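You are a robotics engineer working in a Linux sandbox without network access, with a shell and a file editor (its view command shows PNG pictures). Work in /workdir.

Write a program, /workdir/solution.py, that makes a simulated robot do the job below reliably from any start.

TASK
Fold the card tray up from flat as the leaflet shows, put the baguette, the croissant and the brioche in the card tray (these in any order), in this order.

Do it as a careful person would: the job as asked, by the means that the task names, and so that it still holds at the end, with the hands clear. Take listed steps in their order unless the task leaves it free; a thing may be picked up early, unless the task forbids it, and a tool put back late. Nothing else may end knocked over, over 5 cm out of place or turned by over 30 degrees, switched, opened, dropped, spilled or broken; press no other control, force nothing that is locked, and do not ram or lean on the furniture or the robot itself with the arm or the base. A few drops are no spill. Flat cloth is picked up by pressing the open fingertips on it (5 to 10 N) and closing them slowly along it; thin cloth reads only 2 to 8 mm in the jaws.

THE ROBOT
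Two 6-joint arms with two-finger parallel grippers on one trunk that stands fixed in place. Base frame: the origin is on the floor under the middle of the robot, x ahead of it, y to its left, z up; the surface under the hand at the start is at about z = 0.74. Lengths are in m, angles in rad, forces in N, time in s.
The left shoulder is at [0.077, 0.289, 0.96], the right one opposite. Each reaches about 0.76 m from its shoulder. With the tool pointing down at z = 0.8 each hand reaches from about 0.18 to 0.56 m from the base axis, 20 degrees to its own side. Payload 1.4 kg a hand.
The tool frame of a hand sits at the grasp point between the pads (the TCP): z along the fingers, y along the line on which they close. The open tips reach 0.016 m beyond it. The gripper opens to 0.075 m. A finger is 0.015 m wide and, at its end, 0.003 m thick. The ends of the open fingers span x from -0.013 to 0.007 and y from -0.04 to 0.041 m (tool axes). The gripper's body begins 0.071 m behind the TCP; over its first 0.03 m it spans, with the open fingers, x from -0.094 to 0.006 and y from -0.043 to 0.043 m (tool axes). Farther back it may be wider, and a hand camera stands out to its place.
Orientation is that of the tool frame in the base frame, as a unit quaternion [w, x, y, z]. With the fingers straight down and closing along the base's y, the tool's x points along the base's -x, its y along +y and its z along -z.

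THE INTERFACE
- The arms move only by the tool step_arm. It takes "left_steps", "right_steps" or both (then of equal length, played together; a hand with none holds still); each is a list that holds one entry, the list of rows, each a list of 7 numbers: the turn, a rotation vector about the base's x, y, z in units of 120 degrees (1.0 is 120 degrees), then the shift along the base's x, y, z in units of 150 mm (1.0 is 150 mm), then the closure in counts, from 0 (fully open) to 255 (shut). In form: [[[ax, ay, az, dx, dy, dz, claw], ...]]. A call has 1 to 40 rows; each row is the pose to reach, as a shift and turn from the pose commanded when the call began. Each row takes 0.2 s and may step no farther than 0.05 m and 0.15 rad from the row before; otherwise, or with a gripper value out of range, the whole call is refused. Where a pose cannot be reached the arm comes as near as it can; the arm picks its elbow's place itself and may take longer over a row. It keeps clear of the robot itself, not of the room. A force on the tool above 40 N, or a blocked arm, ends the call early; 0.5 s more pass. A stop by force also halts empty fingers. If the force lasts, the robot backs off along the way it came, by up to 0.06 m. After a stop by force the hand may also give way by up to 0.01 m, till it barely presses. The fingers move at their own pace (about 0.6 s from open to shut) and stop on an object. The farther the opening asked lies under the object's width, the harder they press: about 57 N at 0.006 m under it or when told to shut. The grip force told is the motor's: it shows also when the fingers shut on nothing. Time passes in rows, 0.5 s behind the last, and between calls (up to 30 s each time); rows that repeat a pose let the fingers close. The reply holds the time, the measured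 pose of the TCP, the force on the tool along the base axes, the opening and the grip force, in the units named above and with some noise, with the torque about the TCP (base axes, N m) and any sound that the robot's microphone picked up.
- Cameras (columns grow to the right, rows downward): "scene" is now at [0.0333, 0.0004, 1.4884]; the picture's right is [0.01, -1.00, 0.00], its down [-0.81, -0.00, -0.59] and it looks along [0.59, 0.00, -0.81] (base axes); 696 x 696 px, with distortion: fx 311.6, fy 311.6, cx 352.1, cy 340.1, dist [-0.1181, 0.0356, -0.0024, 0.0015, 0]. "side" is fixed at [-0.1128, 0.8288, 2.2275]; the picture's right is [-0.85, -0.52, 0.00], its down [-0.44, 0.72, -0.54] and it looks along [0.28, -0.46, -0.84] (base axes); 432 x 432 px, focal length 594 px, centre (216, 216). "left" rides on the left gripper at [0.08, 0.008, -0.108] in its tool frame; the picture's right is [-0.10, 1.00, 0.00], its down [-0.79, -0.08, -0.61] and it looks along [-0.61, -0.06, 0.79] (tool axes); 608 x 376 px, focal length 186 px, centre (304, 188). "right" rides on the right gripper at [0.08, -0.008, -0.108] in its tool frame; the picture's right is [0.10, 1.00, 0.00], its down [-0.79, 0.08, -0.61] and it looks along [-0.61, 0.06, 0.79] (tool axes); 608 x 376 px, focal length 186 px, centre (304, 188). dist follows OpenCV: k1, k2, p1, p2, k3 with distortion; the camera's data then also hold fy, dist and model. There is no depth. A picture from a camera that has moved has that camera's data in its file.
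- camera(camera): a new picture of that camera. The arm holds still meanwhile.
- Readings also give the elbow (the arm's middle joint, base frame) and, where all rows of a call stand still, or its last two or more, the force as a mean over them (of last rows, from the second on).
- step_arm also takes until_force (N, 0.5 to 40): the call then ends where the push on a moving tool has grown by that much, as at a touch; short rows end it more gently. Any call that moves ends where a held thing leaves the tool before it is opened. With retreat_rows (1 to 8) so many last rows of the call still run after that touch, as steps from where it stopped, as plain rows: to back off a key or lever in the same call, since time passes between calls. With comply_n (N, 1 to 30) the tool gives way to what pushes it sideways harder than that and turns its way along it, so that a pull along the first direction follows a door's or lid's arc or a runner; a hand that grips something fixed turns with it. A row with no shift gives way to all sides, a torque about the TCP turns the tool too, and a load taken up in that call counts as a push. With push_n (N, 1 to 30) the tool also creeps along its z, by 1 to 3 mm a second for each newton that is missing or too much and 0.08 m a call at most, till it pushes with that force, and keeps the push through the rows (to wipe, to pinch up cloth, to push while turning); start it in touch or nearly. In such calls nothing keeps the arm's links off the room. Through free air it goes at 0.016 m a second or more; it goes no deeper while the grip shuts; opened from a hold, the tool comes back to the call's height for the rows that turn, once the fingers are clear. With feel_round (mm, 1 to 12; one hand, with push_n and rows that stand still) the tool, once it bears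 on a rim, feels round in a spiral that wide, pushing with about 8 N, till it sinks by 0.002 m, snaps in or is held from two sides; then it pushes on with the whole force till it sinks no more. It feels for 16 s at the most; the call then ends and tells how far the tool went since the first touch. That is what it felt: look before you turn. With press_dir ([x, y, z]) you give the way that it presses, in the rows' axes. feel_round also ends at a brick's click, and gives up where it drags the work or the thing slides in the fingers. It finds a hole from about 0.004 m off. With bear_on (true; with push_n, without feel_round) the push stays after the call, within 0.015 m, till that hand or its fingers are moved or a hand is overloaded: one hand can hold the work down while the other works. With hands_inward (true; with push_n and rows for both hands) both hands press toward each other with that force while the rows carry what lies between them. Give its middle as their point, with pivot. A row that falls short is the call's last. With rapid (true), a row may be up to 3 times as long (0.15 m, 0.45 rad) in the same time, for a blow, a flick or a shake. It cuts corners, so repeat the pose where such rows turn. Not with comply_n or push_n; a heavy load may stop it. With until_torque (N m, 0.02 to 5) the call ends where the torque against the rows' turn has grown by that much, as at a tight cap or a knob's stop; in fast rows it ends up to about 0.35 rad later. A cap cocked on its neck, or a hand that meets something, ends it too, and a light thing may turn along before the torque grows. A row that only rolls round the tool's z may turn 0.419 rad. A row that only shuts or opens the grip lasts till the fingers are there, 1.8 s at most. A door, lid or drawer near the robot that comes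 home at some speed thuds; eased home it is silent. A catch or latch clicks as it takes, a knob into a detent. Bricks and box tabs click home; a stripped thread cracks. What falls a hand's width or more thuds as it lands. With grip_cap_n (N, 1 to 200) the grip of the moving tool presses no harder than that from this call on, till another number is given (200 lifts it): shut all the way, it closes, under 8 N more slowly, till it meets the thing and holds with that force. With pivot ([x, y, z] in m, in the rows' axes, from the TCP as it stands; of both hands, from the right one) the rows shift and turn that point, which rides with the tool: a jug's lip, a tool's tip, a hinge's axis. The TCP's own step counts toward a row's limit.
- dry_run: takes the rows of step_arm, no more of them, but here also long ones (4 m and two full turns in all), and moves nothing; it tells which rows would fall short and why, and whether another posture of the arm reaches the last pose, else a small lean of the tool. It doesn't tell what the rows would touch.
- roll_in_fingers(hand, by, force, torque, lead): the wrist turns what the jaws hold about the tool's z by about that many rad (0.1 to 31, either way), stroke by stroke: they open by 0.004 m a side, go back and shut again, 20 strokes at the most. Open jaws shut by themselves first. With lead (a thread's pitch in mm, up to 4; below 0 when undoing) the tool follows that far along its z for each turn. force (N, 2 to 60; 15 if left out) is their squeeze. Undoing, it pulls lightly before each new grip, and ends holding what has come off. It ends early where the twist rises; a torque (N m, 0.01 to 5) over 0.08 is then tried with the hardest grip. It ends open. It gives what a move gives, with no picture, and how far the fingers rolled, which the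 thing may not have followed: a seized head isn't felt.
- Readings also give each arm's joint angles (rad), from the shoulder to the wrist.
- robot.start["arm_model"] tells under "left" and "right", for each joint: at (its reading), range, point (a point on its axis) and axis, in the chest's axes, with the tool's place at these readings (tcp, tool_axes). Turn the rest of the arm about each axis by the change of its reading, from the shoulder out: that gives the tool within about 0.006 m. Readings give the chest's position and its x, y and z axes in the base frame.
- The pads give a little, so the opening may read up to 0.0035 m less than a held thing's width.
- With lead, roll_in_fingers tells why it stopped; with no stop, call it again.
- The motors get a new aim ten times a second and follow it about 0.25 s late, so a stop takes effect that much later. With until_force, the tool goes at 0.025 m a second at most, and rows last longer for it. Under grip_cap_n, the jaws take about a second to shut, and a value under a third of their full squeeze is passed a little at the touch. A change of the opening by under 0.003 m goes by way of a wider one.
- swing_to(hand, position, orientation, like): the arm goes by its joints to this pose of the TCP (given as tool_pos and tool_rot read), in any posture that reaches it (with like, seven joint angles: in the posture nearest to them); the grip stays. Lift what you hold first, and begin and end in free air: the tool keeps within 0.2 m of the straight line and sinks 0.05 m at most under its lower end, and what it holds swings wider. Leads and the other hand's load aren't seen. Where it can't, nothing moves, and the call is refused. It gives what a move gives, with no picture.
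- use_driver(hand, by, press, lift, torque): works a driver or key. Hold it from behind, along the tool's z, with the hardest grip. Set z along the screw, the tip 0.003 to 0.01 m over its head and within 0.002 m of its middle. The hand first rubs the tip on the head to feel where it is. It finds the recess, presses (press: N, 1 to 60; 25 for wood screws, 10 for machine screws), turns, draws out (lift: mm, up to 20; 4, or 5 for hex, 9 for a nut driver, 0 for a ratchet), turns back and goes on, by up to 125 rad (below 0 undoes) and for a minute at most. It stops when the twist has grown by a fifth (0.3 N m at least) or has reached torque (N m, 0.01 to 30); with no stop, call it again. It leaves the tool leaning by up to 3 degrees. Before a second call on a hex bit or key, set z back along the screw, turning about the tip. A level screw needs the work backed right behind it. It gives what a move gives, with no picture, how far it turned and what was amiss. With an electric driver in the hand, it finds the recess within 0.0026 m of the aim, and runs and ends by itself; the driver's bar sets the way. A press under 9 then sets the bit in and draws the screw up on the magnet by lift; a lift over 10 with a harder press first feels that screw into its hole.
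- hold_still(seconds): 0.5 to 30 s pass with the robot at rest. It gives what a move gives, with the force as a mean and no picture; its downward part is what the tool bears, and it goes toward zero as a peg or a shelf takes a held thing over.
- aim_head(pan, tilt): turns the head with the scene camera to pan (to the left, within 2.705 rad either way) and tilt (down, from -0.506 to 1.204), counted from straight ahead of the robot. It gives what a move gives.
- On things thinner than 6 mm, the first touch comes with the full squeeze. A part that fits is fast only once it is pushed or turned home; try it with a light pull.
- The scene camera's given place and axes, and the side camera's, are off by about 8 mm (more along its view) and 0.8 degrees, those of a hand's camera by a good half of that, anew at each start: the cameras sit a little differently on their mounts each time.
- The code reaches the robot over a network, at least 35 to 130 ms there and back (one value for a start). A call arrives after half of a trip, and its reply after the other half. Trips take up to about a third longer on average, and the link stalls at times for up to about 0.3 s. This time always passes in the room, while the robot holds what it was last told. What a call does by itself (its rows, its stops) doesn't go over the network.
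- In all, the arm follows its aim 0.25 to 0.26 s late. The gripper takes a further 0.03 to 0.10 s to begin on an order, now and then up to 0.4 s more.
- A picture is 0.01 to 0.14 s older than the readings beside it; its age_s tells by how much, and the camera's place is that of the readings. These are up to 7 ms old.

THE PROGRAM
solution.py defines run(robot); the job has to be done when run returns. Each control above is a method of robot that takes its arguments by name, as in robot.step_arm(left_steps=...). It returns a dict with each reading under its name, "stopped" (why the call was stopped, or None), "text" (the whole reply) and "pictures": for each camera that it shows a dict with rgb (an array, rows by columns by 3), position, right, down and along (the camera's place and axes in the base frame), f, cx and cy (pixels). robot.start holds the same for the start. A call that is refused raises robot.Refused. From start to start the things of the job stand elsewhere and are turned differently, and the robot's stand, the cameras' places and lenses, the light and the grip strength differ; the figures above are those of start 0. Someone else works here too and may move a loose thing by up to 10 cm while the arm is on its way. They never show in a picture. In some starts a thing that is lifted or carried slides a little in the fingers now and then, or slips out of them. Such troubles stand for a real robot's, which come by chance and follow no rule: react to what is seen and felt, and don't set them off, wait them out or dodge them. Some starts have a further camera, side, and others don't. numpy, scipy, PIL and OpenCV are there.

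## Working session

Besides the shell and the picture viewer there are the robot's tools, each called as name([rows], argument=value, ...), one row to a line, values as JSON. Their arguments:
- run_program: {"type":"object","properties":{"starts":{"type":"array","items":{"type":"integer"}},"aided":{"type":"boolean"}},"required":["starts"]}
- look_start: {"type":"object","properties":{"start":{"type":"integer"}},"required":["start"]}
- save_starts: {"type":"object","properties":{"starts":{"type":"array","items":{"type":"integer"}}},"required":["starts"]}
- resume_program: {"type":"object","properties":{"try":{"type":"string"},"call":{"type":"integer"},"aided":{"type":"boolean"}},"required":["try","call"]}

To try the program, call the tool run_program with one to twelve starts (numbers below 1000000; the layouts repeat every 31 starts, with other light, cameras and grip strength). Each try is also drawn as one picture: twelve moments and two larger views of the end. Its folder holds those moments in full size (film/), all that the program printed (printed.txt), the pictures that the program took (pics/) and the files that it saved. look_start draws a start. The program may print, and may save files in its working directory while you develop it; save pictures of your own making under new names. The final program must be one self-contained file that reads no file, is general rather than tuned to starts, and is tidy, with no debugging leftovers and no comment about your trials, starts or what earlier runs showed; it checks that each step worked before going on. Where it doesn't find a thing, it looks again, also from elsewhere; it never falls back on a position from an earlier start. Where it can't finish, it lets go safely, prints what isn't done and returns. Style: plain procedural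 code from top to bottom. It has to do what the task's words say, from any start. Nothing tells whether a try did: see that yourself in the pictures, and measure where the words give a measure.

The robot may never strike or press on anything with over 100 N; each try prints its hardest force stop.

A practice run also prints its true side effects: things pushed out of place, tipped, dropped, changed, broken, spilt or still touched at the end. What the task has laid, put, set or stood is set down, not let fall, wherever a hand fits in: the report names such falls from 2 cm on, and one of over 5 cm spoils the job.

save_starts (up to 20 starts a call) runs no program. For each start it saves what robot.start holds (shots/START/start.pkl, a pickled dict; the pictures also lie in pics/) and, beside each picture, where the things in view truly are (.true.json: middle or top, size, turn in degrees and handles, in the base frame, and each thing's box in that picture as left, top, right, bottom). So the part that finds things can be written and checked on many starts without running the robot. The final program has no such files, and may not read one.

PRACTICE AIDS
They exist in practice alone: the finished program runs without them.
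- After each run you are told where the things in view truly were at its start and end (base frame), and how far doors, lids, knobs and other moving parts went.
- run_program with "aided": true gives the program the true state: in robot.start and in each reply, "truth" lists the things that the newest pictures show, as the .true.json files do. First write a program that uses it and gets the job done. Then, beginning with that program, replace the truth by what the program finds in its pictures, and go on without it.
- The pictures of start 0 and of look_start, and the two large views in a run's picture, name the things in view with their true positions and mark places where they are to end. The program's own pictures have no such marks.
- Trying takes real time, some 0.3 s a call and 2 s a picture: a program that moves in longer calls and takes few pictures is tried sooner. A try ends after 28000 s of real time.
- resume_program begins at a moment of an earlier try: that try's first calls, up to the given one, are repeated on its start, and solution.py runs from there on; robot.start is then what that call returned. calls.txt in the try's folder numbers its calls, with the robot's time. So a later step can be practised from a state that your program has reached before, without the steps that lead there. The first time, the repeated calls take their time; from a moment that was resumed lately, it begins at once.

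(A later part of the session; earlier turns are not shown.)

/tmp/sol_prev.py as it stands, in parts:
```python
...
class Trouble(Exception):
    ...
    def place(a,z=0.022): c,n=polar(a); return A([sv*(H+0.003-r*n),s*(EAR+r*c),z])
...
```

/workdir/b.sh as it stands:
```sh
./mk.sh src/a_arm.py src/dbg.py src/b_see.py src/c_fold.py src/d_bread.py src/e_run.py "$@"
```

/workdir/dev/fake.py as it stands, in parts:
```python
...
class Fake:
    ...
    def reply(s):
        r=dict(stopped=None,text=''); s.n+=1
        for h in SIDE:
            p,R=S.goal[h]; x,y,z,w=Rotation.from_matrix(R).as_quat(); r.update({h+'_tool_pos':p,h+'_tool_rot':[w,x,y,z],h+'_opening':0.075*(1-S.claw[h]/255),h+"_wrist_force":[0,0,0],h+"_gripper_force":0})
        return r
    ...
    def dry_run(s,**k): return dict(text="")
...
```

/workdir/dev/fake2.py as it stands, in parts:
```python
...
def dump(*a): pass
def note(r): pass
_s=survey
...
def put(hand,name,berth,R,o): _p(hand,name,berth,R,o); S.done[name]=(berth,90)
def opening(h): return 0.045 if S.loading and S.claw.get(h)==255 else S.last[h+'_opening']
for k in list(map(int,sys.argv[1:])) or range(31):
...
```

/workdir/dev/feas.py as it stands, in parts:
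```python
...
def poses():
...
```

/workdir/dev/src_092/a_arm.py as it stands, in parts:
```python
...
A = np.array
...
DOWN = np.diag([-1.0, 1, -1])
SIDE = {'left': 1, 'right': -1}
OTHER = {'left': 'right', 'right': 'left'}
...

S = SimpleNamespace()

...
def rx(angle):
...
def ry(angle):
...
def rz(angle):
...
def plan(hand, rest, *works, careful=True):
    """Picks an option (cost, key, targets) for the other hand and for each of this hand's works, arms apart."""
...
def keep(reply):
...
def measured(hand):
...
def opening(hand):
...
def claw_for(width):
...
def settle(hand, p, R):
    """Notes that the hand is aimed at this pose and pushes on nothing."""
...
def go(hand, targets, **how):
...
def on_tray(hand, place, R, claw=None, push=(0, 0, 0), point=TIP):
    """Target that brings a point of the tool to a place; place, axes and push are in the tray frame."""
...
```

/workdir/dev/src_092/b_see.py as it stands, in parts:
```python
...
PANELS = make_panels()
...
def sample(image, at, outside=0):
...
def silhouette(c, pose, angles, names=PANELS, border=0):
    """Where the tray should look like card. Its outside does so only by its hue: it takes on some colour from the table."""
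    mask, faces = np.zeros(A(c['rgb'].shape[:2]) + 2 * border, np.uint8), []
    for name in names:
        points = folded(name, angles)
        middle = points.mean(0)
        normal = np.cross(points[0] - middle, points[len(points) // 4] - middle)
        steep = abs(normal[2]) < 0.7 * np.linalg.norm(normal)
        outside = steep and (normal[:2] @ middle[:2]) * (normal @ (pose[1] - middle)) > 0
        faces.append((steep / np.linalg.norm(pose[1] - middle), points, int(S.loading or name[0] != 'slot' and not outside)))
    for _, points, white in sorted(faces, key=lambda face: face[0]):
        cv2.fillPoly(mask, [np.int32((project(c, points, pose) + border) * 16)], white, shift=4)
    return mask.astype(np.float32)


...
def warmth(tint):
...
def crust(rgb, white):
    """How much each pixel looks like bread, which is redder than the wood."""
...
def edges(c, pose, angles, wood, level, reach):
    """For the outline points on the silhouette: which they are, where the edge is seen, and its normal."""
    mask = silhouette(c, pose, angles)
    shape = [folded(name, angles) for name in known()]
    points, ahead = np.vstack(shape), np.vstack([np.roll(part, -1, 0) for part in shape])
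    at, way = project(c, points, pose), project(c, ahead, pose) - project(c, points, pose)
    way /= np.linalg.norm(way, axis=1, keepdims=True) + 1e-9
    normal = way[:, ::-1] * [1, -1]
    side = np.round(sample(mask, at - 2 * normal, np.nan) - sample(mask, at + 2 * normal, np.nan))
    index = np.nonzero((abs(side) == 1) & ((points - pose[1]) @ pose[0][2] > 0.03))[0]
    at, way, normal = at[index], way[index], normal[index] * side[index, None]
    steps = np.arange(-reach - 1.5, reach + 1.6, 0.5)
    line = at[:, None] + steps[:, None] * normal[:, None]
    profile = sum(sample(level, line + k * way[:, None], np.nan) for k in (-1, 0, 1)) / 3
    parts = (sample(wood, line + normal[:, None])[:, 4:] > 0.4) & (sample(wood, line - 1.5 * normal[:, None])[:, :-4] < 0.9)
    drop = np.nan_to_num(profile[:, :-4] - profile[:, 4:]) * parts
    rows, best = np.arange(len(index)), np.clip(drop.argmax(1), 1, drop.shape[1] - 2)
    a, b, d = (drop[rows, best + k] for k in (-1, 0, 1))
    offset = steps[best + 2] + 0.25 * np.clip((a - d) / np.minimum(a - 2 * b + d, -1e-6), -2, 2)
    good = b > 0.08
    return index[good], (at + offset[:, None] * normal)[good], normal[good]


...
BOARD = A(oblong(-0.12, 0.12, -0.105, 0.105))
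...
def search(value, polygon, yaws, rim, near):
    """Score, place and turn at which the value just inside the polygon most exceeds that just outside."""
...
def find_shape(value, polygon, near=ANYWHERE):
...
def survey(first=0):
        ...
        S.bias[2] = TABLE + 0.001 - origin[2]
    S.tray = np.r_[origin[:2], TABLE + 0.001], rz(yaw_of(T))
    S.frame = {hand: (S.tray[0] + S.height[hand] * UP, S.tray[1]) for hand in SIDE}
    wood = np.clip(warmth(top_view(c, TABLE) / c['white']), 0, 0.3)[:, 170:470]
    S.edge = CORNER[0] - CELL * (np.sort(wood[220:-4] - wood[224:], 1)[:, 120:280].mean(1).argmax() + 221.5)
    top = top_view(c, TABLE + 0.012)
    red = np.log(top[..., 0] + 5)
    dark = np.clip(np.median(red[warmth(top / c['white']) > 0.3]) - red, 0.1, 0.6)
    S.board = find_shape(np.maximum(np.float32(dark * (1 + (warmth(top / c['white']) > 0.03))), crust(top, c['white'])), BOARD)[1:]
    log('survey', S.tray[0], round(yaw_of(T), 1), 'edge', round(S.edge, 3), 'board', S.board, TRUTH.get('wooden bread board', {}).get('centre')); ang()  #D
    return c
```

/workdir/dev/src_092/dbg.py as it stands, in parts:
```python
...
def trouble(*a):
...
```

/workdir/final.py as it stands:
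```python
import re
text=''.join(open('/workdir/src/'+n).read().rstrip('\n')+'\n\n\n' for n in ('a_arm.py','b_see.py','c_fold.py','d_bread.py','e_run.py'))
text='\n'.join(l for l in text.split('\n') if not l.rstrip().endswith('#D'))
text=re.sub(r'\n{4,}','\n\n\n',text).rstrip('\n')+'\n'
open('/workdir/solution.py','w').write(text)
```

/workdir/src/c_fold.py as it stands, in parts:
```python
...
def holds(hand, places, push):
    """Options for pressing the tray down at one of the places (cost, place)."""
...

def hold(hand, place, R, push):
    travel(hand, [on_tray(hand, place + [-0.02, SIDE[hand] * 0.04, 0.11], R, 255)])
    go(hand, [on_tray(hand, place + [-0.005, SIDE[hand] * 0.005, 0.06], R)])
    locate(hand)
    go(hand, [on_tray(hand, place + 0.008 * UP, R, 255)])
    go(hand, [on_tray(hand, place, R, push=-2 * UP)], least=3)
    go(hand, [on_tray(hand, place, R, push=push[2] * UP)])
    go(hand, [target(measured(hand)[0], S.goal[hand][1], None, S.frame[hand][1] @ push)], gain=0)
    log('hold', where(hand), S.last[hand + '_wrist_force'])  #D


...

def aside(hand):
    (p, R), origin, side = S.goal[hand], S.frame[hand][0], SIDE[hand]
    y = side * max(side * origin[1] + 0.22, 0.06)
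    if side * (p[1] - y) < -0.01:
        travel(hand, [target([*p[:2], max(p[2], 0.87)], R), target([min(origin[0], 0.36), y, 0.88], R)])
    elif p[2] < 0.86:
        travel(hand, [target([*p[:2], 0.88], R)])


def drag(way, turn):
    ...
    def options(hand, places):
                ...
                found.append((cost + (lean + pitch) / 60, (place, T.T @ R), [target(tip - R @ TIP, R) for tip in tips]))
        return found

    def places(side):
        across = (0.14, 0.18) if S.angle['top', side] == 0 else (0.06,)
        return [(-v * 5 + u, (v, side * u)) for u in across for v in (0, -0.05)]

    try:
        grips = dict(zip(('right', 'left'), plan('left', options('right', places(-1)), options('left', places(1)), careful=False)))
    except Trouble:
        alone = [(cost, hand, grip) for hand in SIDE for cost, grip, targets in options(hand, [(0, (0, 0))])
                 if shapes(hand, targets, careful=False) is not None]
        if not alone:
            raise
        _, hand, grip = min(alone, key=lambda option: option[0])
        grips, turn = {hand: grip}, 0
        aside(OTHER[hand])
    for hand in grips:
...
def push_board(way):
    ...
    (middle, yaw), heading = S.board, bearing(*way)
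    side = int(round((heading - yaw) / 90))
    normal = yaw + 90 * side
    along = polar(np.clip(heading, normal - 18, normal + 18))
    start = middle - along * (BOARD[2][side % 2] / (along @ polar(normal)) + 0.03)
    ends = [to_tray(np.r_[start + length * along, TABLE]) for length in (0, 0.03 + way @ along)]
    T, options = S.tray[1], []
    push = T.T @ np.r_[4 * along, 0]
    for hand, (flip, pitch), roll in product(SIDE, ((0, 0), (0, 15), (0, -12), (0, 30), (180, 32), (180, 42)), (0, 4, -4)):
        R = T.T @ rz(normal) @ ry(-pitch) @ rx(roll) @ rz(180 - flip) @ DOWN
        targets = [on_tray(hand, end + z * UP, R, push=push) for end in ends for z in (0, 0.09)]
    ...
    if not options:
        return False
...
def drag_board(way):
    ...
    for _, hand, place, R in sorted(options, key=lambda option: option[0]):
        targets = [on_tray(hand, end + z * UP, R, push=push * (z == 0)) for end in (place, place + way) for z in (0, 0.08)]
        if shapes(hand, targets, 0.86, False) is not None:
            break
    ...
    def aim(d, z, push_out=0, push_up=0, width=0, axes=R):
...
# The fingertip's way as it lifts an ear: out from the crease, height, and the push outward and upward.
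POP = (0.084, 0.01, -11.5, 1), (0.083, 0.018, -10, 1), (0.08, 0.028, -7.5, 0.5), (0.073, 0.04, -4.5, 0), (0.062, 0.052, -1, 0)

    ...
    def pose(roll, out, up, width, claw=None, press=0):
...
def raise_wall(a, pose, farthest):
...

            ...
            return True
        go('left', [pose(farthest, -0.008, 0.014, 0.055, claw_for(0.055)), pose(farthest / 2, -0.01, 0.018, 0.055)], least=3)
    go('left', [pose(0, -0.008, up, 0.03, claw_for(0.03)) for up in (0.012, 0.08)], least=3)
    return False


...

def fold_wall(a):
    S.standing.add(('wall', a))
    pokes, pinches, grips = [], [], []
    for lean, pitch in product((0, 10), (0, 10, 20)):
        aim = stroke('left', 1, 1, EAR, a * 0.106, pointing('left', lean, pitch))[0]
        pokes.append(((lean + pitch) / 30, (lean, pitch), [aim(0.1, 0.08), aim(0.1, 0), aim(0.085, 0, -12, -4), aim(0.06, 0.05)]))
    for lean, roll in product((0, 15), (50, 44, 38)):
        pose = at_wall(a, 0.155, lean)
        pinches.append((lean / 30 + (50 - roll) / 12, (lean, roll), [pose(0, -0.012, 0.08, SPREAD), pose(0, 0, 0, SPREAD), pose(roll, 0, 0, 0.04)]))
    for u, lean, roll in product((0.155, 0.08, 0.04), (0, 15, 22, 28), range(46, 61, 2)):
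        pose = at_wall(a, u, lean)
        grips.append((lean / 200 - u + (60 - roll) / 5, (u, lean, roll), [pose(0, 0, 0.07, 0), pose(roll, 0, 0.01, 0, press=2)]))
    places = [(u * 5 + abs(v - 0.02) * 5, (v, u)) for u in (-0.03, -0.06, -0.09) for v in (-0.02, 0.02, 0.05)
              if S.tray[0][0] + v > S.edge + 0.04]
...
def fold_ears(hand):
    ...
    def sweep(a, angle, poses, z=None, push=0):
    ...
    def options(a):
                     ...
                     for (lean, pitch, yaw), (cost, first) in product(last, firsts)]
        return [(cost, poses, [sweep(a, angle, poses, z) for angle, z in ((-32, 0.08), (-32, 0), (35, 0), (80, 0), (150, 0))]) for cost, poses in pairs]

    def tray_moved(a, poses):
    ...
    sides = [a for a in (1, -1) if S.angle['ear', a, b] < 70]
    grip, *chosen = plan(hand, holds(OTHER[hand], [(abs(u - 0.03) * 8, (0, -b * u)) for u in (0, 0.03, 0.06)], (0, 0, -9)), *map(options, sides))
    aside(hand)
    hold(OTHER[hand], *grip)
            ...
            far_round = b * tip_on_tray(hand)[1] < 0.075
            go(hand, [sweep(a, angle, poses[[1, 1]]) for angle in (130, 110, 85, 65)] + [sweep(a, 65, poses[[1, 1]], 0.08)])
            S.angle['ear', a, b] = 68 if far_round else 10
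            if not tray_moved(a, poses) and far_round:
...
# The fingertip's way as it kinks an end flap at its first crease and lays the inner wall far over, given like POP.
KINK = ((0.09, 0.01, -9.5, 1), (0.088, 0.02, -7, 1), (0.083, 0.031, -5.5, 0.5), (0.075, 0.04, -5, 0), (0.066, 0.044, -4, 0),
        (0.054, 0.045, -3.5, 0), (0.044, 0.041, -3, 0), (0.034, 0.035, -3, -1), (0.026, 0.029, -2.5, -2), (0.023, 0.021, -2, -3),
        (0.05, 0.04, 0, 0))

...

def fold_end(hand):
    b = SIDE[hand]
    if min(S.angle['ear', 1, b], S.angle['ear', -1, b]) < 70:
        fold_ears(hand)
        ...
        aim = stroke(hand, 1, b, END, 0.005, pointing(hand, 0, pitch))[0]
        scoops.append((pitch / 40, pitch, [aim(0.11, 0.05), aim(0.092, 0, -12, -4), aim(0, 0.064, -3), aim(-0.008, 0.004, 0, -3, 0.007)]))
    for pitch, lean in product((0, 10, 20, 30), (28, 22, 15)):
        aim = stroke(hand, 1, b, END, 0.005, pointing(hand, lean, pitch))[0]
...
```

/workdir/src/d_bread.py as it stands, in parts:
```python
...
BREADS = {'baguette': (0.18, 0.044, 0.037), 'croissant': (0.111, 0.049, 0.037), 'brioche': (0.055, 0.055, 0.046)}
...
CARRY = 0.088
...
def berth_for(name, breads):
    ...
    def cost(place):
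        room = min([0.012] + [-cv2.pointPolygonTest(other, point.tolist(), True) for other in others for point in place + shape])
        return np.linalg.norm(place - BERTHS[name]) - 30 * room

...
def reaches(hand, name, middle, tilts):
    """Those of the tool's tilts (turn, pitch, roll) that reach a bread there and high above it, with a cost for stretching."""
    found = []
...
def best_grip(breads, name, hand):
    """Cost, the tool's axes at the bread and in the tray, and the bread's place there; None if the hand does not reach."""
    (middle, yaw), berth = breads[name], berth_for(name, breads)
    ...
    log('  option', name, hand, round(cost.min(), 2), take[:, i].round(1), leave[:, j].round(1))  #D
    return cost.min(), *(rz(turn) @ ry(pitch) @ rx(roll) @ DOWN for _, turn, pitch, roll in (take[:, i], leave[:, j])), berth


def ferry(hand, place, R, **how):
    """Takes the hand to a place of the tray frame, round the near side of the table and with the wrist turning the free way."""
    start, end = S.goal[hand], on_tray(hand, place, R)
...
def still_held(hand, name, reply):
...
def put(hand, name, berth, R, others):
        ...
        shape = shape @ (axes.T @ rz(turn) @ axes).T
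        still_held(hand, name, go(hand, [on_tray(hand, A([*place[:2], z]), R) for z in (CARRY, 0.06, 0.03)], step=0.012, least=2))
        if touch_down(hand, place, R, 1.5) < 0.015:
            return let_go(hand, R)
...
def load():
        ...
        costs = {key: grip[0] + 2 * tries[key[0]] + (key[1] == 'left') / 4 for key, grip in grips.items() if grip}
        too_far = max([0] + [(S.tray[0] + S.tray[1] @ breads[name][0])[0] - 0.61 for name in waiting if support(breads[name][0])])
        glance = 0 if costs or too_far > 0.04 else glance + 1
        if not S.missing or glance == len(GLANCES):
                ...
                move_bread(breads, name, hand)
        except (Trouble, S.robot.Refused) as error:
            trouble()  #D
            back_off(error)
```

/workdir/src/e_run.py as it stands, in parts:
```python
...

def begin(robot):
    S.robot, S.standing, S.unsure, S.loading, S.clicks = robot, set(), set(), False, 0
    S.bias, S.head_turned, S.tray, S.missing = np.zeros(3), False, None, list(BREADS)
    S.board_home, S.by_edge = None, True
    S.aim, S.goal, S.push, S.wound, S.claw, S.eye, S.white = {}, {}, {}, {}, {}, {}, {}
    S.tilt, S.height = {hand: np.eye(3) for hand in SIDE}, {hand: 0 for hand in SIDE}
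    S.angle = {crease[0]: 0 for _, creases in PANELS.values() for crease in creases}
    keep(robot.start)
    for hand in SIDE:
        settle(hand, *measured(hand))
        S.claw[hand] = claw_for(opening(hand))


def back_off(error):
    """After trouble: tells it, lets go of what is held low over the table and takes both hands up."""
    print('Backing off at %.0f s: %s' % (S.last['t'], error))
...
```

```bash
cd /workdir; cat > /tmp/e1.py <<'E'
import sys,re; sys.path.insert(0,'dev'); from ed import Ed
s=open('src/a_arm.py').read(); m=re.search(r'def felt\(hand\):.*?\n\n\n',s,re.S); open('src/a_arm.py','w').write(s.replace(m[0],'')); open('src/dbg.py','a').write('\n\n'+m[0])
with Ed('a_arm.py') as e:
    e.r('''        short = re.search(r"row (\\d+): [^;]*body; short by ([\\d.]+)", S.robot.dry_run(**{hand + '_steps': [rows]})['text'])
''','''        text = S.robot.dry_run(**{hand + '_steps': [rows]})['text']
        short = re.search(r'row (\\d+): [^;]*body; short by ([\\d.]+)', text)
''')
    e.r('S = SimpleNamespace()','# What is known of the robot and the scene; begin() sets it up.\nS = SimpleNamespace()')
with Ed('b_see.py') as e:
    e.r('"""Where the tray should look like card. Its outside does so only by its hue: it takes on some colour from the table."""','"""Where the tray should look like card. Its outside, tinted by the table, does so only by its hue."""')
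    e.r('''        faces.append((steep / np.linalg.norm(pose[1] - middle), points, int(S.loading or name[0] != 'slot' and not outside)))
''','''        white = int(S.loading or name[0] != 'slot' and not outside)
        faces.append((steep / np.linalg.norm(pose[1] - middle), points, white))
''')
    e.r('''    parts = (sample(wood, line + normal[:, None])[:, 4:] > 0.4) & (sample(wood, line - 1.5 * normal[:, None])[:, :-4] < 0.9)
''','''    parts = sample(wood, line + normal[:, None])[:, 4:] > 0.4
    parts &= sample(wood, line - 1.5 * normal[:, None])[:, :-4] < 0.9
''')
    e.r('''    S.board = find_shape(np.maximum(np.float32(dark * (1 + (warmth(top / c['white']) > 0.03))), crust(top, c['white'])), BOARD)[1:]
''','''    dark = np.float32(dark * (1 + (warmth(top / c['white']) > 0.03)))
    S.board = find_shape(np.maximum(dark, crust(top, c['white'])), BOARD)[1:]
''')
with Ed('c_fold.py') as e:
    e.r('''        grips = dict(zip(('right', 'left'), plan('left', options('right', places(-1)), options('left', places(1)), careful=False)))
''','''        right, left = plan('left', options('right', places(-1)), options('left', places(1)), careful=False)
        grips = {'right': right, 'left': left}
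''')
    e.r('''    for hand, (flip, pitch), roll in product(SIDE, ((0, 0), (0, 15), (0, -12), (0, 30), (180, 32), (180, 42)), (0, 4, -4)):
''','''    postures = (0, 0), (0, 15), (0, -12), (0, 30), (180, 32), (180, 42)
    for hand, (flip, pitch), roll in product(SIDE, postures, (0, 4, -4)):
''')
    e.r('''push=push * (z == 0)) for end in (place, place + way) for z in (0, 0.08)]''','''push=push * (z == 0))
                   for end in (place, place + way) for z in (0, 0.08)]''')
    e.r('''POP = (0.084, 0.01, -11.5, 1), (0.083, 0.018, -10, 1), (0.08, 0.028, -7.5, 0.5), (0.073, 0.04, -4.5, 0), (0.062, 0.052, -1, 0)''','''POP = ((0.084, 0.01, -11.5, 1), (0.083, 0.018, -10, 1), (0.08, 0.028, -7.5, 0.5), (0.073, 0.04, -4.5, 0),
       (0.062, 0.052, -1, 0))''')
    e.r('''claw_for(0.055)), pose(farthest / 2''','''claw_for(0.055)),
                    pose(farthest / 2''')
    e.r('''(lean, pitch), [aim(0.1, 0.08)''','''(lean, pitch),
                      [aim(0.1, 0.08)''')
    e.r('''(lean, roll), [pose(0, -0.012''','''(lean, roll),
                        [pose(0, -0.012''')
    e.r('''(u, lean, roll), [pose(0, 0, 0.07''','''(u, lean, roll),
                      [pose(0, 0, 0.07''')
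    e.r('''        return [(cost, poses, [sweep(a, angle, poses, z) for angle, z in ((-32, 0.08), (-32, 0), (35, 0), (80, 0), (150, 0))]) for cost, poses in pairs]
''','''        stages = (-32, 0.08), (-32, 0), (35, 0), (80, 0), (150, 0)
        return [(cost, poses, [sweep(a, angle, poses, z) for angle, z in stages]) for cost, poses in pairs]
''')
    e.r('''    grip, *chosen = plan(hand, holds(OTHER[hand], [(abs(u - 0.03) * 8, (0, -b * u)) for u in (0, 0.03, 0.06)], (0, 0, -9)), *map(options, sides))
''','''    places = [(abs(u - 0.03) * 8, (0, -b * u)) for u in (0, 0.03, 0.06)]
    grip, *chosen = plan(hand, holds(OTHER[hand], places, (0, 0, -9)), *map(options, sides))
''')
    e.r('''            go(hand, [sweep(a, angle, poses[[1, 1]]) for angle in (130, 110, 85, 65)] + [sweep(a, 65, poses[[1, 1]], 0.08)])
''','''            back = (130, None), (110, None), (85, None), (65, None), (65, 0.08)
            go(hand, [sweep(a, angle, poses[[1, 1]], z) for angle, z in back])
''')
    e.r('''(0.075, 0.04, -5, 0), (0.066, 0.044, -4, 0),
        (0.054, 0.045, -3.5, 0), (0.044, 0.041, -3, 0), (0.034, 0.035, -3, -1), (0.026, 0.029, -2.5, -2), (0.023, 0.021, -2, -3),
        (0.05''','''(0.075, 0.04, -5, 0),
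        (0.066, 0.044, -4, 0), (0.054, 0.045, -3.5, 0), (0.044, 0.041, -3, 0), (0.034, 0.035, -3, -1),
        (0.026, 0.029, -2.5, -2), (0.023, 0.021, -2, -3), (0.05''')
    e.r('''(pitch / 40, pitch, [aim(0.11''','''(pitch / 40, pitch,
                       [aim(0.11''')
    e.r('''def fold_wall(a):
''','''def fold_wall(a):
    """Folds the near (a = -1) or far long wall up with the left hand, while the right one holds the base down."""
''')
    e.r('''def fold_end(hand):
''','''def fold_end(hand):
    """Rolls the flap at this hand's end over the ears, till its two tabs click into the base."""
''')
    e.r('''def hold(hand, place, R, push):
''','''def hold(hand, place, R, push):
    """Sets the shut fingertips on the tray's base and leaves them pressing."""
''')
    e.r('''def aside(hand):
''','''def aside(hand):
    """Takes a hand up and over to its own side of the tray."""
''')
with Ed('d_bread.py') as e:
    e.r('''True) for other in others for point in place + shape])''','''True)
                              for other in others for point in place + shape])''')
    e.r('"""Those of the tool\'s tilts (turn, pitch, roll) that reach a bread there and high above it, with a cost for stretching."""','"""Those tilts (turn, pitch, roll) that reach a bread there and high above it, with a cost for stretching."""')
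    e.r('"""Cost, the tool\'s axes at the bread and in the tray, and the bread\'s place there; None if the hand does not reach."""','"""Cost, the tool\'s axes at the bread and in the tray, and the bread\'s place there; None if out of reach."""')
    e.r('''    return cost.min(), *(rz(turn) @ ry(pitch) @ rx(roll) @ DOWN for _, turn, pitch, roll in (take[:, i], leave[:, j])), berth
''','''    axes = [rz(turn) @ ry(pitch) @ rx(roll) @ DOWN for _, turn, pitch, roll in (take[:, i], leave[:, j])]
    return cost.min(), *axes, berth
''')
    e.r('"""Takes the hand to a place of the tray frame, round the near side of the table and with the wrist turning the free way."""','"""Takes the hand to a place of the tray frame, along the table\'s near side, the wrist turning the free way."""')
    e.r('''        still_held(hand, name, go(hand, [on_tray(hand, A([*place[:2], z]), R) for z in (CARRY, 0.06, 0.03)], step=0.012, least=2))
''','''        down = [on_tray(hand, A([*place[:2], z]), R) for z in (CARRY, 0.06, 0.03)]
        still_held(hand, name, go(hand, down, step=0.012, least=2))
''')
    e.r(''' - 0.61 for name in waiting if support''',''' - 0.61
                             for name in waiting if support''')
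with Ed('e_run.py') as e:
    e.fn('begin','''def begin(robot):
    S.robot, S.clicks, S.head_turned = robot, 0, False
    # Where the tray and the board's home are, and how far the head camera sees things amiss.
    S.tray, S.board_home, S.by_edge, S.bias = None, None, True, np.zeros(3)
    # The creases' angles, those being folded, what stands up, whether the tray is finished, and the breads not yet in it.
    S.angle = {crease[0]: 0 for _, creases in PANELS.values() for crease in creases}
    S.unsure, S.standing, S.loading, S.missing = set(), set(), False, list(BREADS)
    # For each hand: its command, the pose and push meant by it, its camera's mount and white, its readings' errors.
    S.aim, S.claw, S.goal, S.push, S.wound, S.eye, S.white = {}, {}, {}, {}, {}, {}, {}
    S.tilt, S.height = {hand: np.eye(3) for hand in SIDE}, {hand: 0 for hand in SIDE}
    keep(robot.start)
    for hand in SIDE:
        settle(hand, *measured(hand))
        S.claw[hand] = claw_for(opening(hand))
''')
    e.r('''        except (Trouble, S.robot.Refused) as error:
            trouble(step''','''        except (Trouble, S.robot.Refused, ValueError) as error:
            trouble(step''')
E
python3 /tmp/e1.py && sed -i 's/h+"_gripper_force":0})/h+"_gripper_force":5,"t":s.t})/' dev/fake.py && sed -i 's/^def opening(h): return 0.045 if S.loading and S.claw.get(h)==255/def opening(h): return 0.045 if S.loading and S.claw.get(h) in (255,110)/' dev/fake2.py && sed -i "s/^def note(r): pass/def note(r): pass\nLOG=[]/" dev/fake2.py && python3 final.py && (python3 dev/fake2.py 3 23 & python3 dev/fake2.py 5 27; wait) 2>&1 | cut -c1-200; awk 'length>122{print FNR": "length}' solution.py; rm -rf dev/src_093; cp -r src dev/src_093
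```

```text
5 Done: the tray is folded and the breads are in it.
   edge 0.36 [0.47 0.03] [] 236 491 [] []
3 Done: the tray is folded and the breads are in it.
   edge 0.26 [0.38 0.05] [] 229 469 [] []

27 Done: the tray is folded and the breads are in it.
   edge 0.36 [0.47 0.3 ] [] 243 504 [] []


23 Done: the tray is folded and the breads are in it.
   edge 0.34 [0.45 0.22] [] 232 474 [] []
```

```bash
cd /workdir; ./b.sh; python3 dev/fake2.py 20 26 30 2 13 | cut -c1-150
```

```text
20 Done: the tray is folded and the breads are in it.
   edge 0.20 [0.38 0.03] ['1.11', '0.83', '1.11', '-0.15', '0.22', '1.3', '0.21', '0.21'] 228 461 [] ['[[0, 20, -90], [0, 10, 0]]', '[[15, 15, 90], [1
26 Done: the tray is folded and the breads are in it.
   edge 0.26 [0.38 0.03] ['1.11', '0.83', '1.11', '-0.15', '0.22', '1.3', '0.21', '0.21'] 228 461 [] ['[[0, 20, -90], [0, 10, 0]]', '[[15, 15, 90], [1
30 Done: the tray is folded and the breads are in it.
   edge 0.24 [0.38 0.03] ['1.11', '0.83', '1.11', '-0.15', '0.22', '1.3', '0.21', '0.21'] 228 463 [] ['[[0, 20, -90], [0, 10, 0]]', '[[15, 15, 90], [1
2 Done: the tray is folded and the breads are in it.
   edge 0.25 [0.38 0.06] ['1.11', '0.86', '1.11', '-0.15', '0.22', '1.55', '0.21', '0.21'] 228 463 [] ['[[0, 20, -90], [0, 10, 0]]', '[[15, 15, 90], [
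13 Done: the tray is folded and the breads are in it.
   edge 0.24 [0.38 0.04] ['1.11', '0.86', '1.11', '-0.15', '0.22', '1.3', '0.21', '0.21'] 228 468 [] ['[[0, 20, -90], [0, 10, 0]]', '[[15, 15, 90], [1
```

run_program(starts=[31,33,36,41,42,43,44,45,51,56,57,61])

```text
start 31: the program ran to its end; ended at 827 s after 777 calls; force stops 0; side effects: none; picture: runs/093_start31/film.png
truly, at the start (base frame, m): card tray middle [0.397, 0.194, 0.741], turned -101.0 degrees; baguette middle [0.378, -0.218, 0.77], turned -10.0 degrees; card tray inside top [0.401, 0.193, 0.742], turned -101.0 degrees; croissant middle [0.551, -0.247, 0.771], turned -10.0 degrees; brioche middle [0.458, -0.262, 0.78], turned -10.0 degrees; card tray right front ear middle [0.263, 0.069, 0.741], turned to 0.0 degrees (shut 90.0, open 0.0); card tray right outer wall middle [0.373, 0.064, 0.741], turned to 0.0 degrees (shut 90.0, open 0.0); card tray right wall top middle [0.368, 0.04, 0.741], turned to 0.0 degrees (shut 90.0, open 0.0); card tray right inner wall middle [0.364, 0.016, 0.741], turned to 0.0 degrees (shut 90.0, open 0.0); card tray front wall middle [0.289, 0.215, 0.741], turned to 0.0 degrees (shut 90.0, open 0.0); card tray right back ear middle [0.477, 0.028, 0.741], turned to 0.0 degrees (shut 90.0, open 0.0); card tray back wall middle [0.506, 0.174, 0.741], turned to 0.0 degrees (shut 90.0, open 0.0); card tray left outer wall middle [0.422, 0.325, 0.741], turned to 0.0 degrees (shut 90.0, open 0.0); card tray left front ear middle [0.318, 0.36, 0.741], turned to 0.0 degrees (shut 90.0, open 0.0); card tray left wall top middle [0.427, 0.349, 0.741], turned to 0.0 degrees (shut 90.0, open 0.0); card tray left inner wall middle [0.431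, 0.372, 0.741], turned to 0.0 degrees (shut 90.0, open 0.0)
truly, at the end (base frame, m): card tray middle [0.38, 0.062, 0.741], turned -90.0 degrees; baguette middle [0.423, 0.059, 0.76], turned 1.0 degrees; card tray inside top [0.384, 0.062, 0.742], turned -90.0 degrees; croissant middle [0.343, 0.114, 0.771], turned 12.0 degrees; brioche middle [0.345, -0.009, 0.77], turned 82.0 degrees; card tray left front ear middle [0.329, 0.17, 0.764], turned to 89.7 degrees (shut 90.0, open 0.0); card tray left wall top middle [0.379, 0.17, 0.785], turned to 88.0 degrees (shut 90.0, open 0.0); card tray left outer wall middle [0.379, 0.173, 0.763], turned to 89.3 degrees (shut 90.0, open 0.0); card tray left inner wall middle [0.379, 0.167, 0.764], turned to 91.1 degrees (shut 90.0, open 0.0); wooden bread board middle [0.468, -0.233, 0.746], turned -10.0 degrees; card tray left back ear middle [0.429, 0.17, 0.763], turned to 89.7 degrees (shut 90.0, open 0.0)
truly, parts that move: card tray right front ear turns from 90 (shut) to 0 (open) degrees: 0 at the start, -24.9 to 157.9 on the way, 89.7 at the end; card tray right outer wall turns from 90 (shut) to 0 (open) degrees: 0 at the start, -0.1 to 90 on the way, 89.3 at the end; card tray right wall top turns from 90 (shut) to 0 (open) degrees: 0 at the start, 0 to 134.2 on the way, 89.2 at the end; card tray right inner wall turns from 90 (shut) to 0 (open) degrees: 0 at the start, -6.4 to 108.1 on the way, 89.8 at the end; card tray front wall turns from 90 (shut) to 0 (open) degrees: 0 at the start, 0 to 147.6 on the way, 86.5 at the end; card tray right back ear turns from 90 (shut) to 0 (open) degrees: 0 at the start, -14.7 to 166 on the way, 89.7 at the end; card tray back wall turns from 90 (shut) to 0 (open) degrees: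 0 at the start, 0 to 144.5 on the way, 87.9 at the end; card tray left outer wall turns from 90 (shut) to 0 (open) degrees: 0 at the start, -3.8 to 90.2 on the way, 89.3 at the end
Backing off at 652 s: the baguette is not in the fingers
Backing off at 690 s: the croissant is not in the fingers
Done: the tray is folded and the breads are in it.

start 33: the program ran to its end; ended at 1061 s after 1043 calls; force stops 2, the hardest at 40 N; side effects: none; picture: runs/093_start33/film.png
truly, at the start (base frame, m): card tray middle [0.482, 0.202, 0.741], turned 85.0 degrees; baguette middle [0.509, -0.163, 0.77], turned -121.0 degrees; card tray inside top [0.478, 0.202, 0.742], turned 85.0 degrees; croissant middle [0.418, -0.313, 0.771], turned -121.0 degrees; brioche middle [0.439, -0.221, 0.78], turned -121.0 degrees; card tray left back ear middle [0.36, 0.065, 0.741], turned to 0.0 degrees (shut 90.0, open 0.0); card tray back wall middle [0.372, 0.212, 0.741], turned to 0.0 degrees (shut 90.0, open 0.0); card tray left outer wall middle [0.47, 0.07, 0.741], turned to 0.0 degrees (shut 90.0, open 0.0); card tray left wall top middle [0.467, 0.045, 0.741], turned to 0.0 degrees (shut 90.0, open 0.0); card tray left inner wall middle [0.465, 0.021, 0.741], turned to 0.0 degrees (shut 90.0, open 0.0); card tray right back ear middle [0.387, 0.359, 0.741], turned to 0.0 degrees (shut 90.0, open 0.0); wooden bread board middle [0.463, -0.238, 0.746], turned -121.0 degrees; card tray left front ear middle [0.577, 0.045, 0.741], turned to 0.0 degrees (shut 90.0, open 0.0); card tray right outer wall middle [0.494, 0.334, 0.741], turned to 0.0 degrees (shut 90.0, open 0.0); card tray front wall middle [0.592, 0.192, 0.741], turned to 0.0 degrees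 (shut 90.0, open 0.0); card tray right wall top middle [0.496, 0.359, 0.741], turned to 0.0 degrees (shut 90.0, open 0.0)
truly, at the end (base frame, m): card tray middle [0.39, 0.096, 0.741], turned 91.0 degrees; baguette middle [0.43, 0.091, 0.76], turned 0.0 degrees; card tray inside top [0.386, 0.096, 0.742], turned 91.0 degrees; croissant middle [0.354, 0.147, 0.761], turned 9.0 degrees; brioche middle [0.352, 0.026, 0.77], turned -36.0 degrees; card tray right back ear middle [0.338, 0.204, 0.764], turned to 89.6 degrees (shut 90.0, open 0.0); card tray right wall top middle [0.389, 0.205, 0.785], turned to 88.8 degrees (shut 90.0, open 0.0); card tray right outer wall middle [0.388, 0.207, 0.763], turned to 89.3 degrees (shut 90.0, open 0.0); card tray right inner wall middle [0.389, 0.202, 0.763], turned to 90.3 degrees (shut 90.0, open 0.0); wooden bread board middle [0.462, -0.24, 0.746], turned -121.0 degrees; card tray right front ear middle [0.439, 0.205, 0.764], turned to 89.6 degrees (shut 90.0, open 0.0)
truly, parts that move: card tray left back ear turns from 90 (shut) to 0 (open) degrees: 0 at the start, -7.5 to 167.1 on the way, 89.6 at the end; card tray back wall turns from 90 (shut) to 0 (open) degrees: 0 at the start, 0 to 141 on the way, 86.1 at the end; card tray left outer wall turns from 90 (shut) to 0 (open) degrees: 0 at the start, -0.1 to 90 on the way, 89.3 at the end; card tray left wall top turns from 90 (shut) to 0 (open) degrees: 0 at the start, -0.2 to 130.8 on the way, 89.9 at the end; card tray left inner wall turns from 90 (shut) to 0 (open) degrees: 0 at the start, -6.3 to 111.9 on the way, 89.2 at the end; card tray right back ear turns from 90 (shut) to 0 (open) degrees: 0 at the start, -0.3 to 166.1 on the way, 89.6 at the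 end; card tray left front ear turns from 90 (shut) to 0 (open) degrees: 0 at the start, -13.3 to 163.1 on the way, 89.6 at the end; card tray right outer wall turns from 90 (shut) to 0 (open) degrees: 0 at the start, -1.3 to 90.6 on the way, 89.3 at the end
Backing off at 226 s: stopped in row 11 (left hand): the force on the tool passed its limit at 40 N (the readings are from after the stop); the commanded pose is now the measured one
Backing off at 582 s: an end flap does not come up; an ear may lie on it
Backing off at 609 s: stopped in row 3 (right hand): the force on the tool passed its limit at 40 N (the readings are from after the stop); the commanded pose is now the measured one
Done: the tray is folded and the breads are in it.

start 36: the program ran to its end; ended at 1442 s after 1250 calls; force stops 2, the hardest at 40 N; side effects: none; picture: runs/093_start36/film.png
truly, at the start (base frame, m): card tray middle [0.48, 0.07, 0.741], turned -83.0 degrees; baguette middle [0.619, -0.279, 0.77], turned 15.0 degrees; card tray inside top [0.484, 0.07, 0.742], turned -83.0 degrees; croissant middle [0.788, -0.234, 0.771], turned 15.0 degrees; brioche middle [0.71, -0.286, 0.78], turned 15.0 degrees; card tray right front ear middle [0.39, -0.091, 0.741], turned to 0.0 degrees (shut 90.0, open 0.0); card tray front wall middle [0.37, 0.056, 0.741], turned to 0.0 degrees (shut 90.0, open 0.0); card tray right inner wall middle [0.502, -0.11, 0.741], turned to 0.0 degrees (shut 90.0, open 0.0); card tray left front ear middle [0.354, 0.203, 0.741], turned to 0.0 degrees (shut 90.0, open 0.0); card tray right wall top middle [0.499, -0.086, 0.741], turned to 0.0 degrees (shut 90.0, open 0.0); card tray right outer wall middle [0.496, -0.062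, 0.741], turned to 0.0 degrees (shut 90.0, open 0.0); card tray left outer wall middle [0.464, 0.202, 0.741], turned to 0.0 degrees (shut 90.0, open 0.0); card tray left wall top middle [0.461, 0.226, 0.741], turned to 0.0 degrees (shut 90.0, open 0.0); card tray left inner wall middle [0.458, 0.25, 0.741], turned to 0.0 degrees (shut 90.0, open 0.0); card tray right back ear middle [0.606, -0.064, 0.741], turned to 0.0 degrees (shut 90.0, open 0.0); card tray back wall middle [0.59, 0.083, 0.741], turned to 0.0 degrees (shut 90.0, open 0.0)
truly, at the end (base frame, m): card tray middle [0.452, 0.037, 0.741], turned -88.0 degrees; baguette middle [0.498, 0.028, 0.76], turned 2.0 degrees; card tray inside top [0.456, 0.038, 0.742], turned -88.0 degrees; croissant middle [0.415, 0.068, 0.761], turned 7.0 degrees; brioche middle [0.415, -0.03, 0.77], turned 1.0 degrees
truly, parts that move: card tray right front ear turns from 90 (shut) to 0 (open) degrees: 0 at the start, -4.9 to 162.8 on the way, 89.7 at the end; card tray front wall turns from 90 (shut) to 0 (open) degrees: 0 at the start, 0 to 140.4 on the way, 86 at the end; card tray right inner wall turns from 90 (shut) to 0 (open) degrees: 0 at the start, -5.7 to 109.3 on the way, 85.6 at the end; card tray left front ear turns from 90 (shut) to 0 (open) degrees: 0 at the start, -4.9 to 163 on the way, 89.6 at the end; card tray right wall top turns from 90 (shut) to 0 (open) degrees: 0 at the start, 0 to 135.4 on the way, 93.5 at the end; card tray right outer wall turns from 90 (shut) to 0 (open) degrees: 0 at the start, -0.1 to 90.5 on the way, 89.4 at the end; card tray left outer wall turns from 90 (shut) to 0 (open) degrees: 0 at the start, -3.2 to 90.6 on the way, 89.3 at the end; card tray left wall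 top turns from 90 (shut) to 0 (open) degrees: 0 at the start, -0.3 to 140.7 on the way, 88.8 at the end
Backing off at 651 s: stopped in row 14 (left hand): the force on the tool passed its limit at 40 N (the readings are from after the stop); the commanded pose is now the measured one
Backing off at 763 s: stopped in row 40 (right hand): the arm was blocked (hand on something outside); the commanded pose is now the measured one
Backing off at 886 s: stopped in row 33 (right hand): the force on the tool passed its limit at 40 N (the readings are from after the stop); the commanded pose is now the measured one
Backing off at 997 s: the bread board is not back in its place
Backing off at 1109 s: the bread board is not back in its place
Backing off at 1219 s: the bread board is not back in its place
Backing off at 1329 s: the bread board is not back in its place
Backing off at 1438 s: the bread board is not back in its place
Giving up a step: the bread board is not back in its place
Not done: the bread board is not back in its place

start 41: the program ran to its end; ended at 910 s after 840 calls; force stops 1, the hardest at 40 N; side effects: croissant broken; picture: runs/093_start41/film.png
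truly, at the start (base frame, m): card tray middle [0.423, 0.191, 0.741], turned -89.0 degrees; baguette middle [0.392, -0.198, 0.77], turned -36.0 degrees; card tray inside top [0.427, 0.191, 0.742], turned -89.0 degrees; croissant middle [0.534, -0.3, 0.771], turned -36.0 degrees; brioche middle [0.444, -0.273, 0.78], turned -36.0 degrees; card tray right front ear middle [0.316, 0.041, 0.741], turned to 0.0 degrees (shut 90.0, open 0.0); card tray front wall middle [0.312, 0.189, 0.741], turned to 0.0 degrees (shut 90.0, open 0.0); card tray right outer wall middle [0.425, 0.058, 0.741], turned to 0.0 degrees (shut 90.0, open 0.0); card tray right wall top middle [0.426, 0.034, 0.741], turned to 0.0 degrees (shut 90.0, open 0.0); card tray right inner wall middle [0.426, 0.01, 0.741], turned to 0.0 degrees (shut 90.0, open 0.0); card tray right back ear middle [0.534, 0.045, 0.741], turned to 0.0 degrees (shut 90.0, open 0.0); card tray left front ear middle [0.311, 0.337, 0.741], turned to 0.0 degrees (shut 90.0, open 0.0); card tray back wall middle [0.533, 0.193, 0.741], turned to 0.0 degrees (shut 90.0, open 0.0); card tray left outer wall middle [0.42, 0.324, 0.741], turned to 0.0 degrees (shut 90.0, open 0.0); wooden bread board middle [0.463, -0.249, 0.746], turned -36.0 degrees; card tray left wall top middle [0.42, 0.348, 0.741], turned to 0.0 degrees (shut 90.0, open 0.0)
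truly, at the end (base frame, m): card tray middle [0.381, 0.078, 0.741], turned -89.0 degrees; baguette middle [0.426, 0.081, 0.76], turned -1.0 degrees; card tray inside top [0.385, 0.078, 0.742], turned -89.0 degrees; croissant middle [0.337, 0.12, 0.761], turned -5.0 degrees; brioche middle [0.345, 0.006, 0.77], turned 57.0 degrees; card tray left front ear middle [0.329, 0.186, 0.764], turned to 89.6 degrees (shut 90.0, open 0.0); card tray left wall top middle [0.379, 0.187, 0.785], turned to 89.8 degrees (shut 90.0, open 0.0); card tray left outer wall middle [0.379, 0.189, 0.763], turned to 89.3 degrees (shut 90.0, open 0.0); card tray left inner wall middle [0.379, 0.184, 0.763], turned to 89.3 degrees (shut 90.0, open 0.0); wooden bread board middle [0.466, -0.251, 0.746], turned -36.0 degrees; card tray left back ear middle [0.429, 0.187, 0.764], turned to 89.7 degrees (shut 90.0, open 0.0)
truly, parts that move: card tray right front ear turns from 90 (shut) to 0 (open) degrees: 0 at the start, -12.9 to 155.2 on the way, 89.6 at the end; card tray front wall turns from 90 (shut) to 0 (open) degrees: 0 at the start, 0 to 143.6 on the way, 86.1 at the end; card tray right outer wall turns from 90 (shut) to 0 (open) degrees: 0 at the start, -0.1 to 91.8 on the way, 89.3 at the end; card tray right wall top turns from 90 (shut) to 0 (open) degrees: 0 at the start, 0 to 135.8 on the way, 87.2 at the end; card tray right inner wall turns from 90 (shut) to 0 (open) degrees: 0 at the start, -6.3 to 107 on the way, 91.8 at the end; card tray right back ear turns from 90 (shut) to 0 (open) degrees: 0 at the start, -17.3 to 162.4 on the way, 89.7 at the end; card tray left front ear turns from 90 (shut) to 0 (open) degrees: 0 at the start, -14.3 to 159.4 on the way, 89.6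 at the end; card tray back wall turns from 90 (shut) to 0 (open) degrees: 0 at the start, 0 to 145 on the way, 86.9 at the end
Backing off at 372 s: stopped in row 4 (left hand): the force on the tool passed its limit at 40 N (the readings are from after the stop); the commanded pose is now the measured one
Done: the tray is folded and the breads are in it.

start 42: the program ran to its end; ended at 772 s after 733 calls; force stops 0; side effects: none; picture: runs/093_start42/film.png
truly, at the start (base frame, m): card tray middle [0.407, 0.211, 0.741], turned -115.0 degrees; baguette middle [0.299, -0.279, 0.77], turned 28.0 degrees; card tray inside top [0.411, 0.209, 0.742], turned -115.0 degrees; croissant middle [0.454, -0.196, 0.771], turned 28.0 degrees; brioche middle [0.389, -0.264, 0.78], turned 28.0 degrees; wooden bread board middle [0.377, -0.237, 0.746], turned 28.0 degrees; card tray right outer wall middle [0.35, 0.091, 0.741], turned to 0.0 degrees (shut 90.0, open 0.0); card tray right wall top middle [0.34, 0.069, 0.741], turned to 0.0 degrees (shut 90.0, open 0.0); card tray front wall middle [0.307, 0.258, 0.741], turned to 0.0 degrees (shut 90.0, open 0.0); card tray right front ear middle [0.245, 0.124, 0.741], turned to 0.0 degrees (shut 90.0, open 0.0); card tray right inner wall middle [0.33, 0.047, 0.741], turned to 0.0 degrees (shut 90.0, open 0.0); card tray back wall middle [0.507, 0.163, 0.741], turned to 0.0 degrees (shut 90.0, open 0.0); card tray right back ear middle [0.442, 0.03, 0.741], turned to 0.0 degrees (shut 90.0, open 0.0); card tray left outer wall middle [0.464, 0.331, 0.741], turned to 0.0 degrees (shut 90.0, open 0.0); card tray left wall top middle [0.475, 0.353, 0.741], turned to 0.0 degrees (shut 90.0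, open 0.0); card tray left front ear middle [0.372, 0.391, 0.741], turned to 0.0 degrees (shut 90.0, open 0.0)
truly, at the end (base frame, m): card tray middle [0.38, 0.087, 0.741], turned -90.0 degrees; baguette middle [0.421, 0.081, 0.76], turned 178.0 degrees; card tray inside top [0.384, 0.087, 0.742], turned -90.0 degrees; croissant middle [0.336, 0.13, 0.761], turned 172.0 degrees; brioche middle [0.344, 0.015, 0.77], turned 120.0 degrees; wooden bread board middle [0.377, -0.237, 0.746], turned 28.0 degrees; card tray left front ear middle [0.33, 0.196, 0.764], turned to 89.6 degrees (shut 90.0, open 0.0); card tray left wall top middle [0.381, 0.196, 0.785], turned to 88.4 degrees (shut 90.0, open 0.0); card tray left outer wall middle [0.381, 0.198, 0.763], turned to 89.3 degrees (shut 90.0, open 0.0); card tray left inner wall middle [0.381, 0.193, 0.764], turned to 90.6 degrees (shut 90.0, open 0.0); card tray left back ear middle [0.431, 0.195, 0.764], turned to 89.6 degrees (shut 90.0, open 0.0); card tray front wall middle [0.29, 0.087, 0.763], turned to 86.0 degrees (shut 90.0, open 0.0)
truly, parts that move: card tray right outer wall turns from 90 (shut) to 0 (open) degrees: 0 at the start, -0.1 to 90.6 on the way, 89.3 at the end; card tray right wall top turns from 90 (shut) to 0 (open) degrees: 0 at the start, -0.1 to 126.1 on the way, 89.1 at the end; card tray front wall turns from 90 (shut) to 0 (open) degrees: 0 at the start, 0 to 144.2 on the way, 86 at the end; card tray right front ear turns from 90 (shut) to 0 (open) degrees: 0 at the start, -14.2 to 156.8 on the way, 89.6 at the end; card tray right inner wall turns from 90 (shut) to 0 (open) degrees: 0 at the start, -6.2 to 109.1 on the way, 90 at the end; card tray back wall turns from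 90 (shut) to 0 (open) degrees: 0 at the start, 0 to 145.7 on the way, 86.1 at the end; card tray right back ear turns from 90 (shut) to 0 (open) degrees: 0 at the start, -19.5 to 171.2 on the way, 89.6 at the end; card tray left outer wall turns from 90 (shut) to 0 (open) degrees: 0 at the start, -6.8 to 89.8 on the way, 89.3 at the end
Done: the tray is folded and the breads are in it.

start 43: the program ran to its end; ended at 812 s after 739 calls; force stops 0; side effects: croissant broken; picture: runs/093_start43/film.png
truly, at the start (base frame, m): card tray middle [0.428, 0.195, 0.741], turned -105.0 degrees; baguette middle [0.387, -0.226, 0.77], turned 21.0 degrees; card tray inside top [0.432, 0.194, 0.742], turned -105.0 degrees; croissant middle [0.55, -0.163, 0.771], turned 21.0 degrees; brioche middle [0.478, -0.223, 0.78], turned 21.0 degrees; wooden bread board middle [0.469, -0.194, 0.746], turned 21.0 degrees; card tray right front ear middle [0.284, 0.081, 0.741], turned to 0.0 degrees (shut 90.0, open 0.0); card tray right inner wall middle [0.381, 0.02, 0.741], turned to 0.0 degrees (shut 90.0, open 0.0); card tray right wall top middle [0.387, 0.043, 0.741], turned to 0.0 degrees (shut 90.0, open 0.0); card tray front wall middle [0.321, 0.224, 0.741], turned to 0.0 degrees (shut 90.0, open 0.0); card tray right outer wall middle [0.393, 0.067, 0.741], turned to 0.0 degrees (shut 90.0, open 0.0); card tray right back ear middle [0.495, 0.024, 0.741], turned to 0.0 degrees (shut 90.0, open 0.0); card tray left front ear middle [0.362, 0.367, 0.741], turned to 0.0 degrees (shut 90.0, open 0.0); card tray back wall middle [0.535, 0.166, 0.741], turned to 0.0 degrees (shut 90.0, open 0.0); card tray left outer wall middle [0.463, 0.324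, 0.741], turned to 0.0 degrees (shut 90.0, open 0.0); card tray left wall top middle [0.469, 0.347, 0.741], turned to 0.0 degrees (shut 90.0, open 0.0)
truly, at the end (base frame, m): card tray middle [0.391, 0.084, 0.741], turned -90.0 degrees; baguette middle [0.43, 0.077, 0.76], turned 179.0 degrees; card tray inside top [0.395, 0.084, 0.742], turned -90.0 degrees; croissant middle [0.348, 0.132, 0.761], turned 166.0 degrees; brioche middle [0.353, 0.012, 0.77], turned 115.0 degrees; card tray left front ear middle [0.341, 0.192, 0.764], turned to 89.6 degrees (shut 90.0, open 0.0); card tray left wall top middle [0.392, 0.192, 0.785], turned to 88.2 degrees (shut 90.0, open 0.0); card tray left outer wall middle [0.392, 0.195, 0.763], turned to 89.3 degrees (shut 90.0, open 0.0); card tray left inner wall middle [0.392, 0.189, 0.764], turned to 90.8 degrees (shut 90.0, open 0.0); card tray left back ear middle [0.442, 0.192, 0.764], turned to 89.6 degrees (shut 90.0, open 0.0); wooden bread board middle [0.469, -0.194, 0.746], turned 21.0 degrees
truly, parts that move: card tray right front ear turns from 90 (shut) to 0 (open) degrees: 0 at the start, -4.4 to 162.5 on the way, 89.6 at the end; card tray right inner wall turns from 90 (shut) to 0 (open) degrees: 0 at the start, -6.1 to 108.1 on the way, 90.4 at the end; card tray right wall top turns from 90 (shut) to 0 (open) degrees: 0 at the start, 0 to 133.2 on the way, 88.6 at the end; card tray front wall turns from 90 (shut) to 0 (open) degrees: 0 at the start, 0 to 139.6 on the way, 86 at the end; card tray right outer wall turns from 90 (shut) to 0 (open) degrees: 0 at the start, -0.1 to 90.1 on the way, 89.3 at the end; card tray right back ear turns from 90 (shut) to 0 (open) degrees: 0 at the start, -29.3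 to 158.9 on the way, 89.6 at the end; card tray left front ear turns from 90 (shut) to 0 (open) degrees: 0 at the start, -4 to 156.6 on the way, 89.6 at the end; card tray back wall turns from 90 (shut) to 0 (open) degrees: 0 at the start, 0 to 144.9 on the way, 86.2 at the end
Done: the tray is folded and the breads are in it.

start 44: the program ran to its end; ended at 873 s after 835 calls; force stops 2, the hardest at 40 N; side effects: croissant broken; picture: runs/093_start44/film.png
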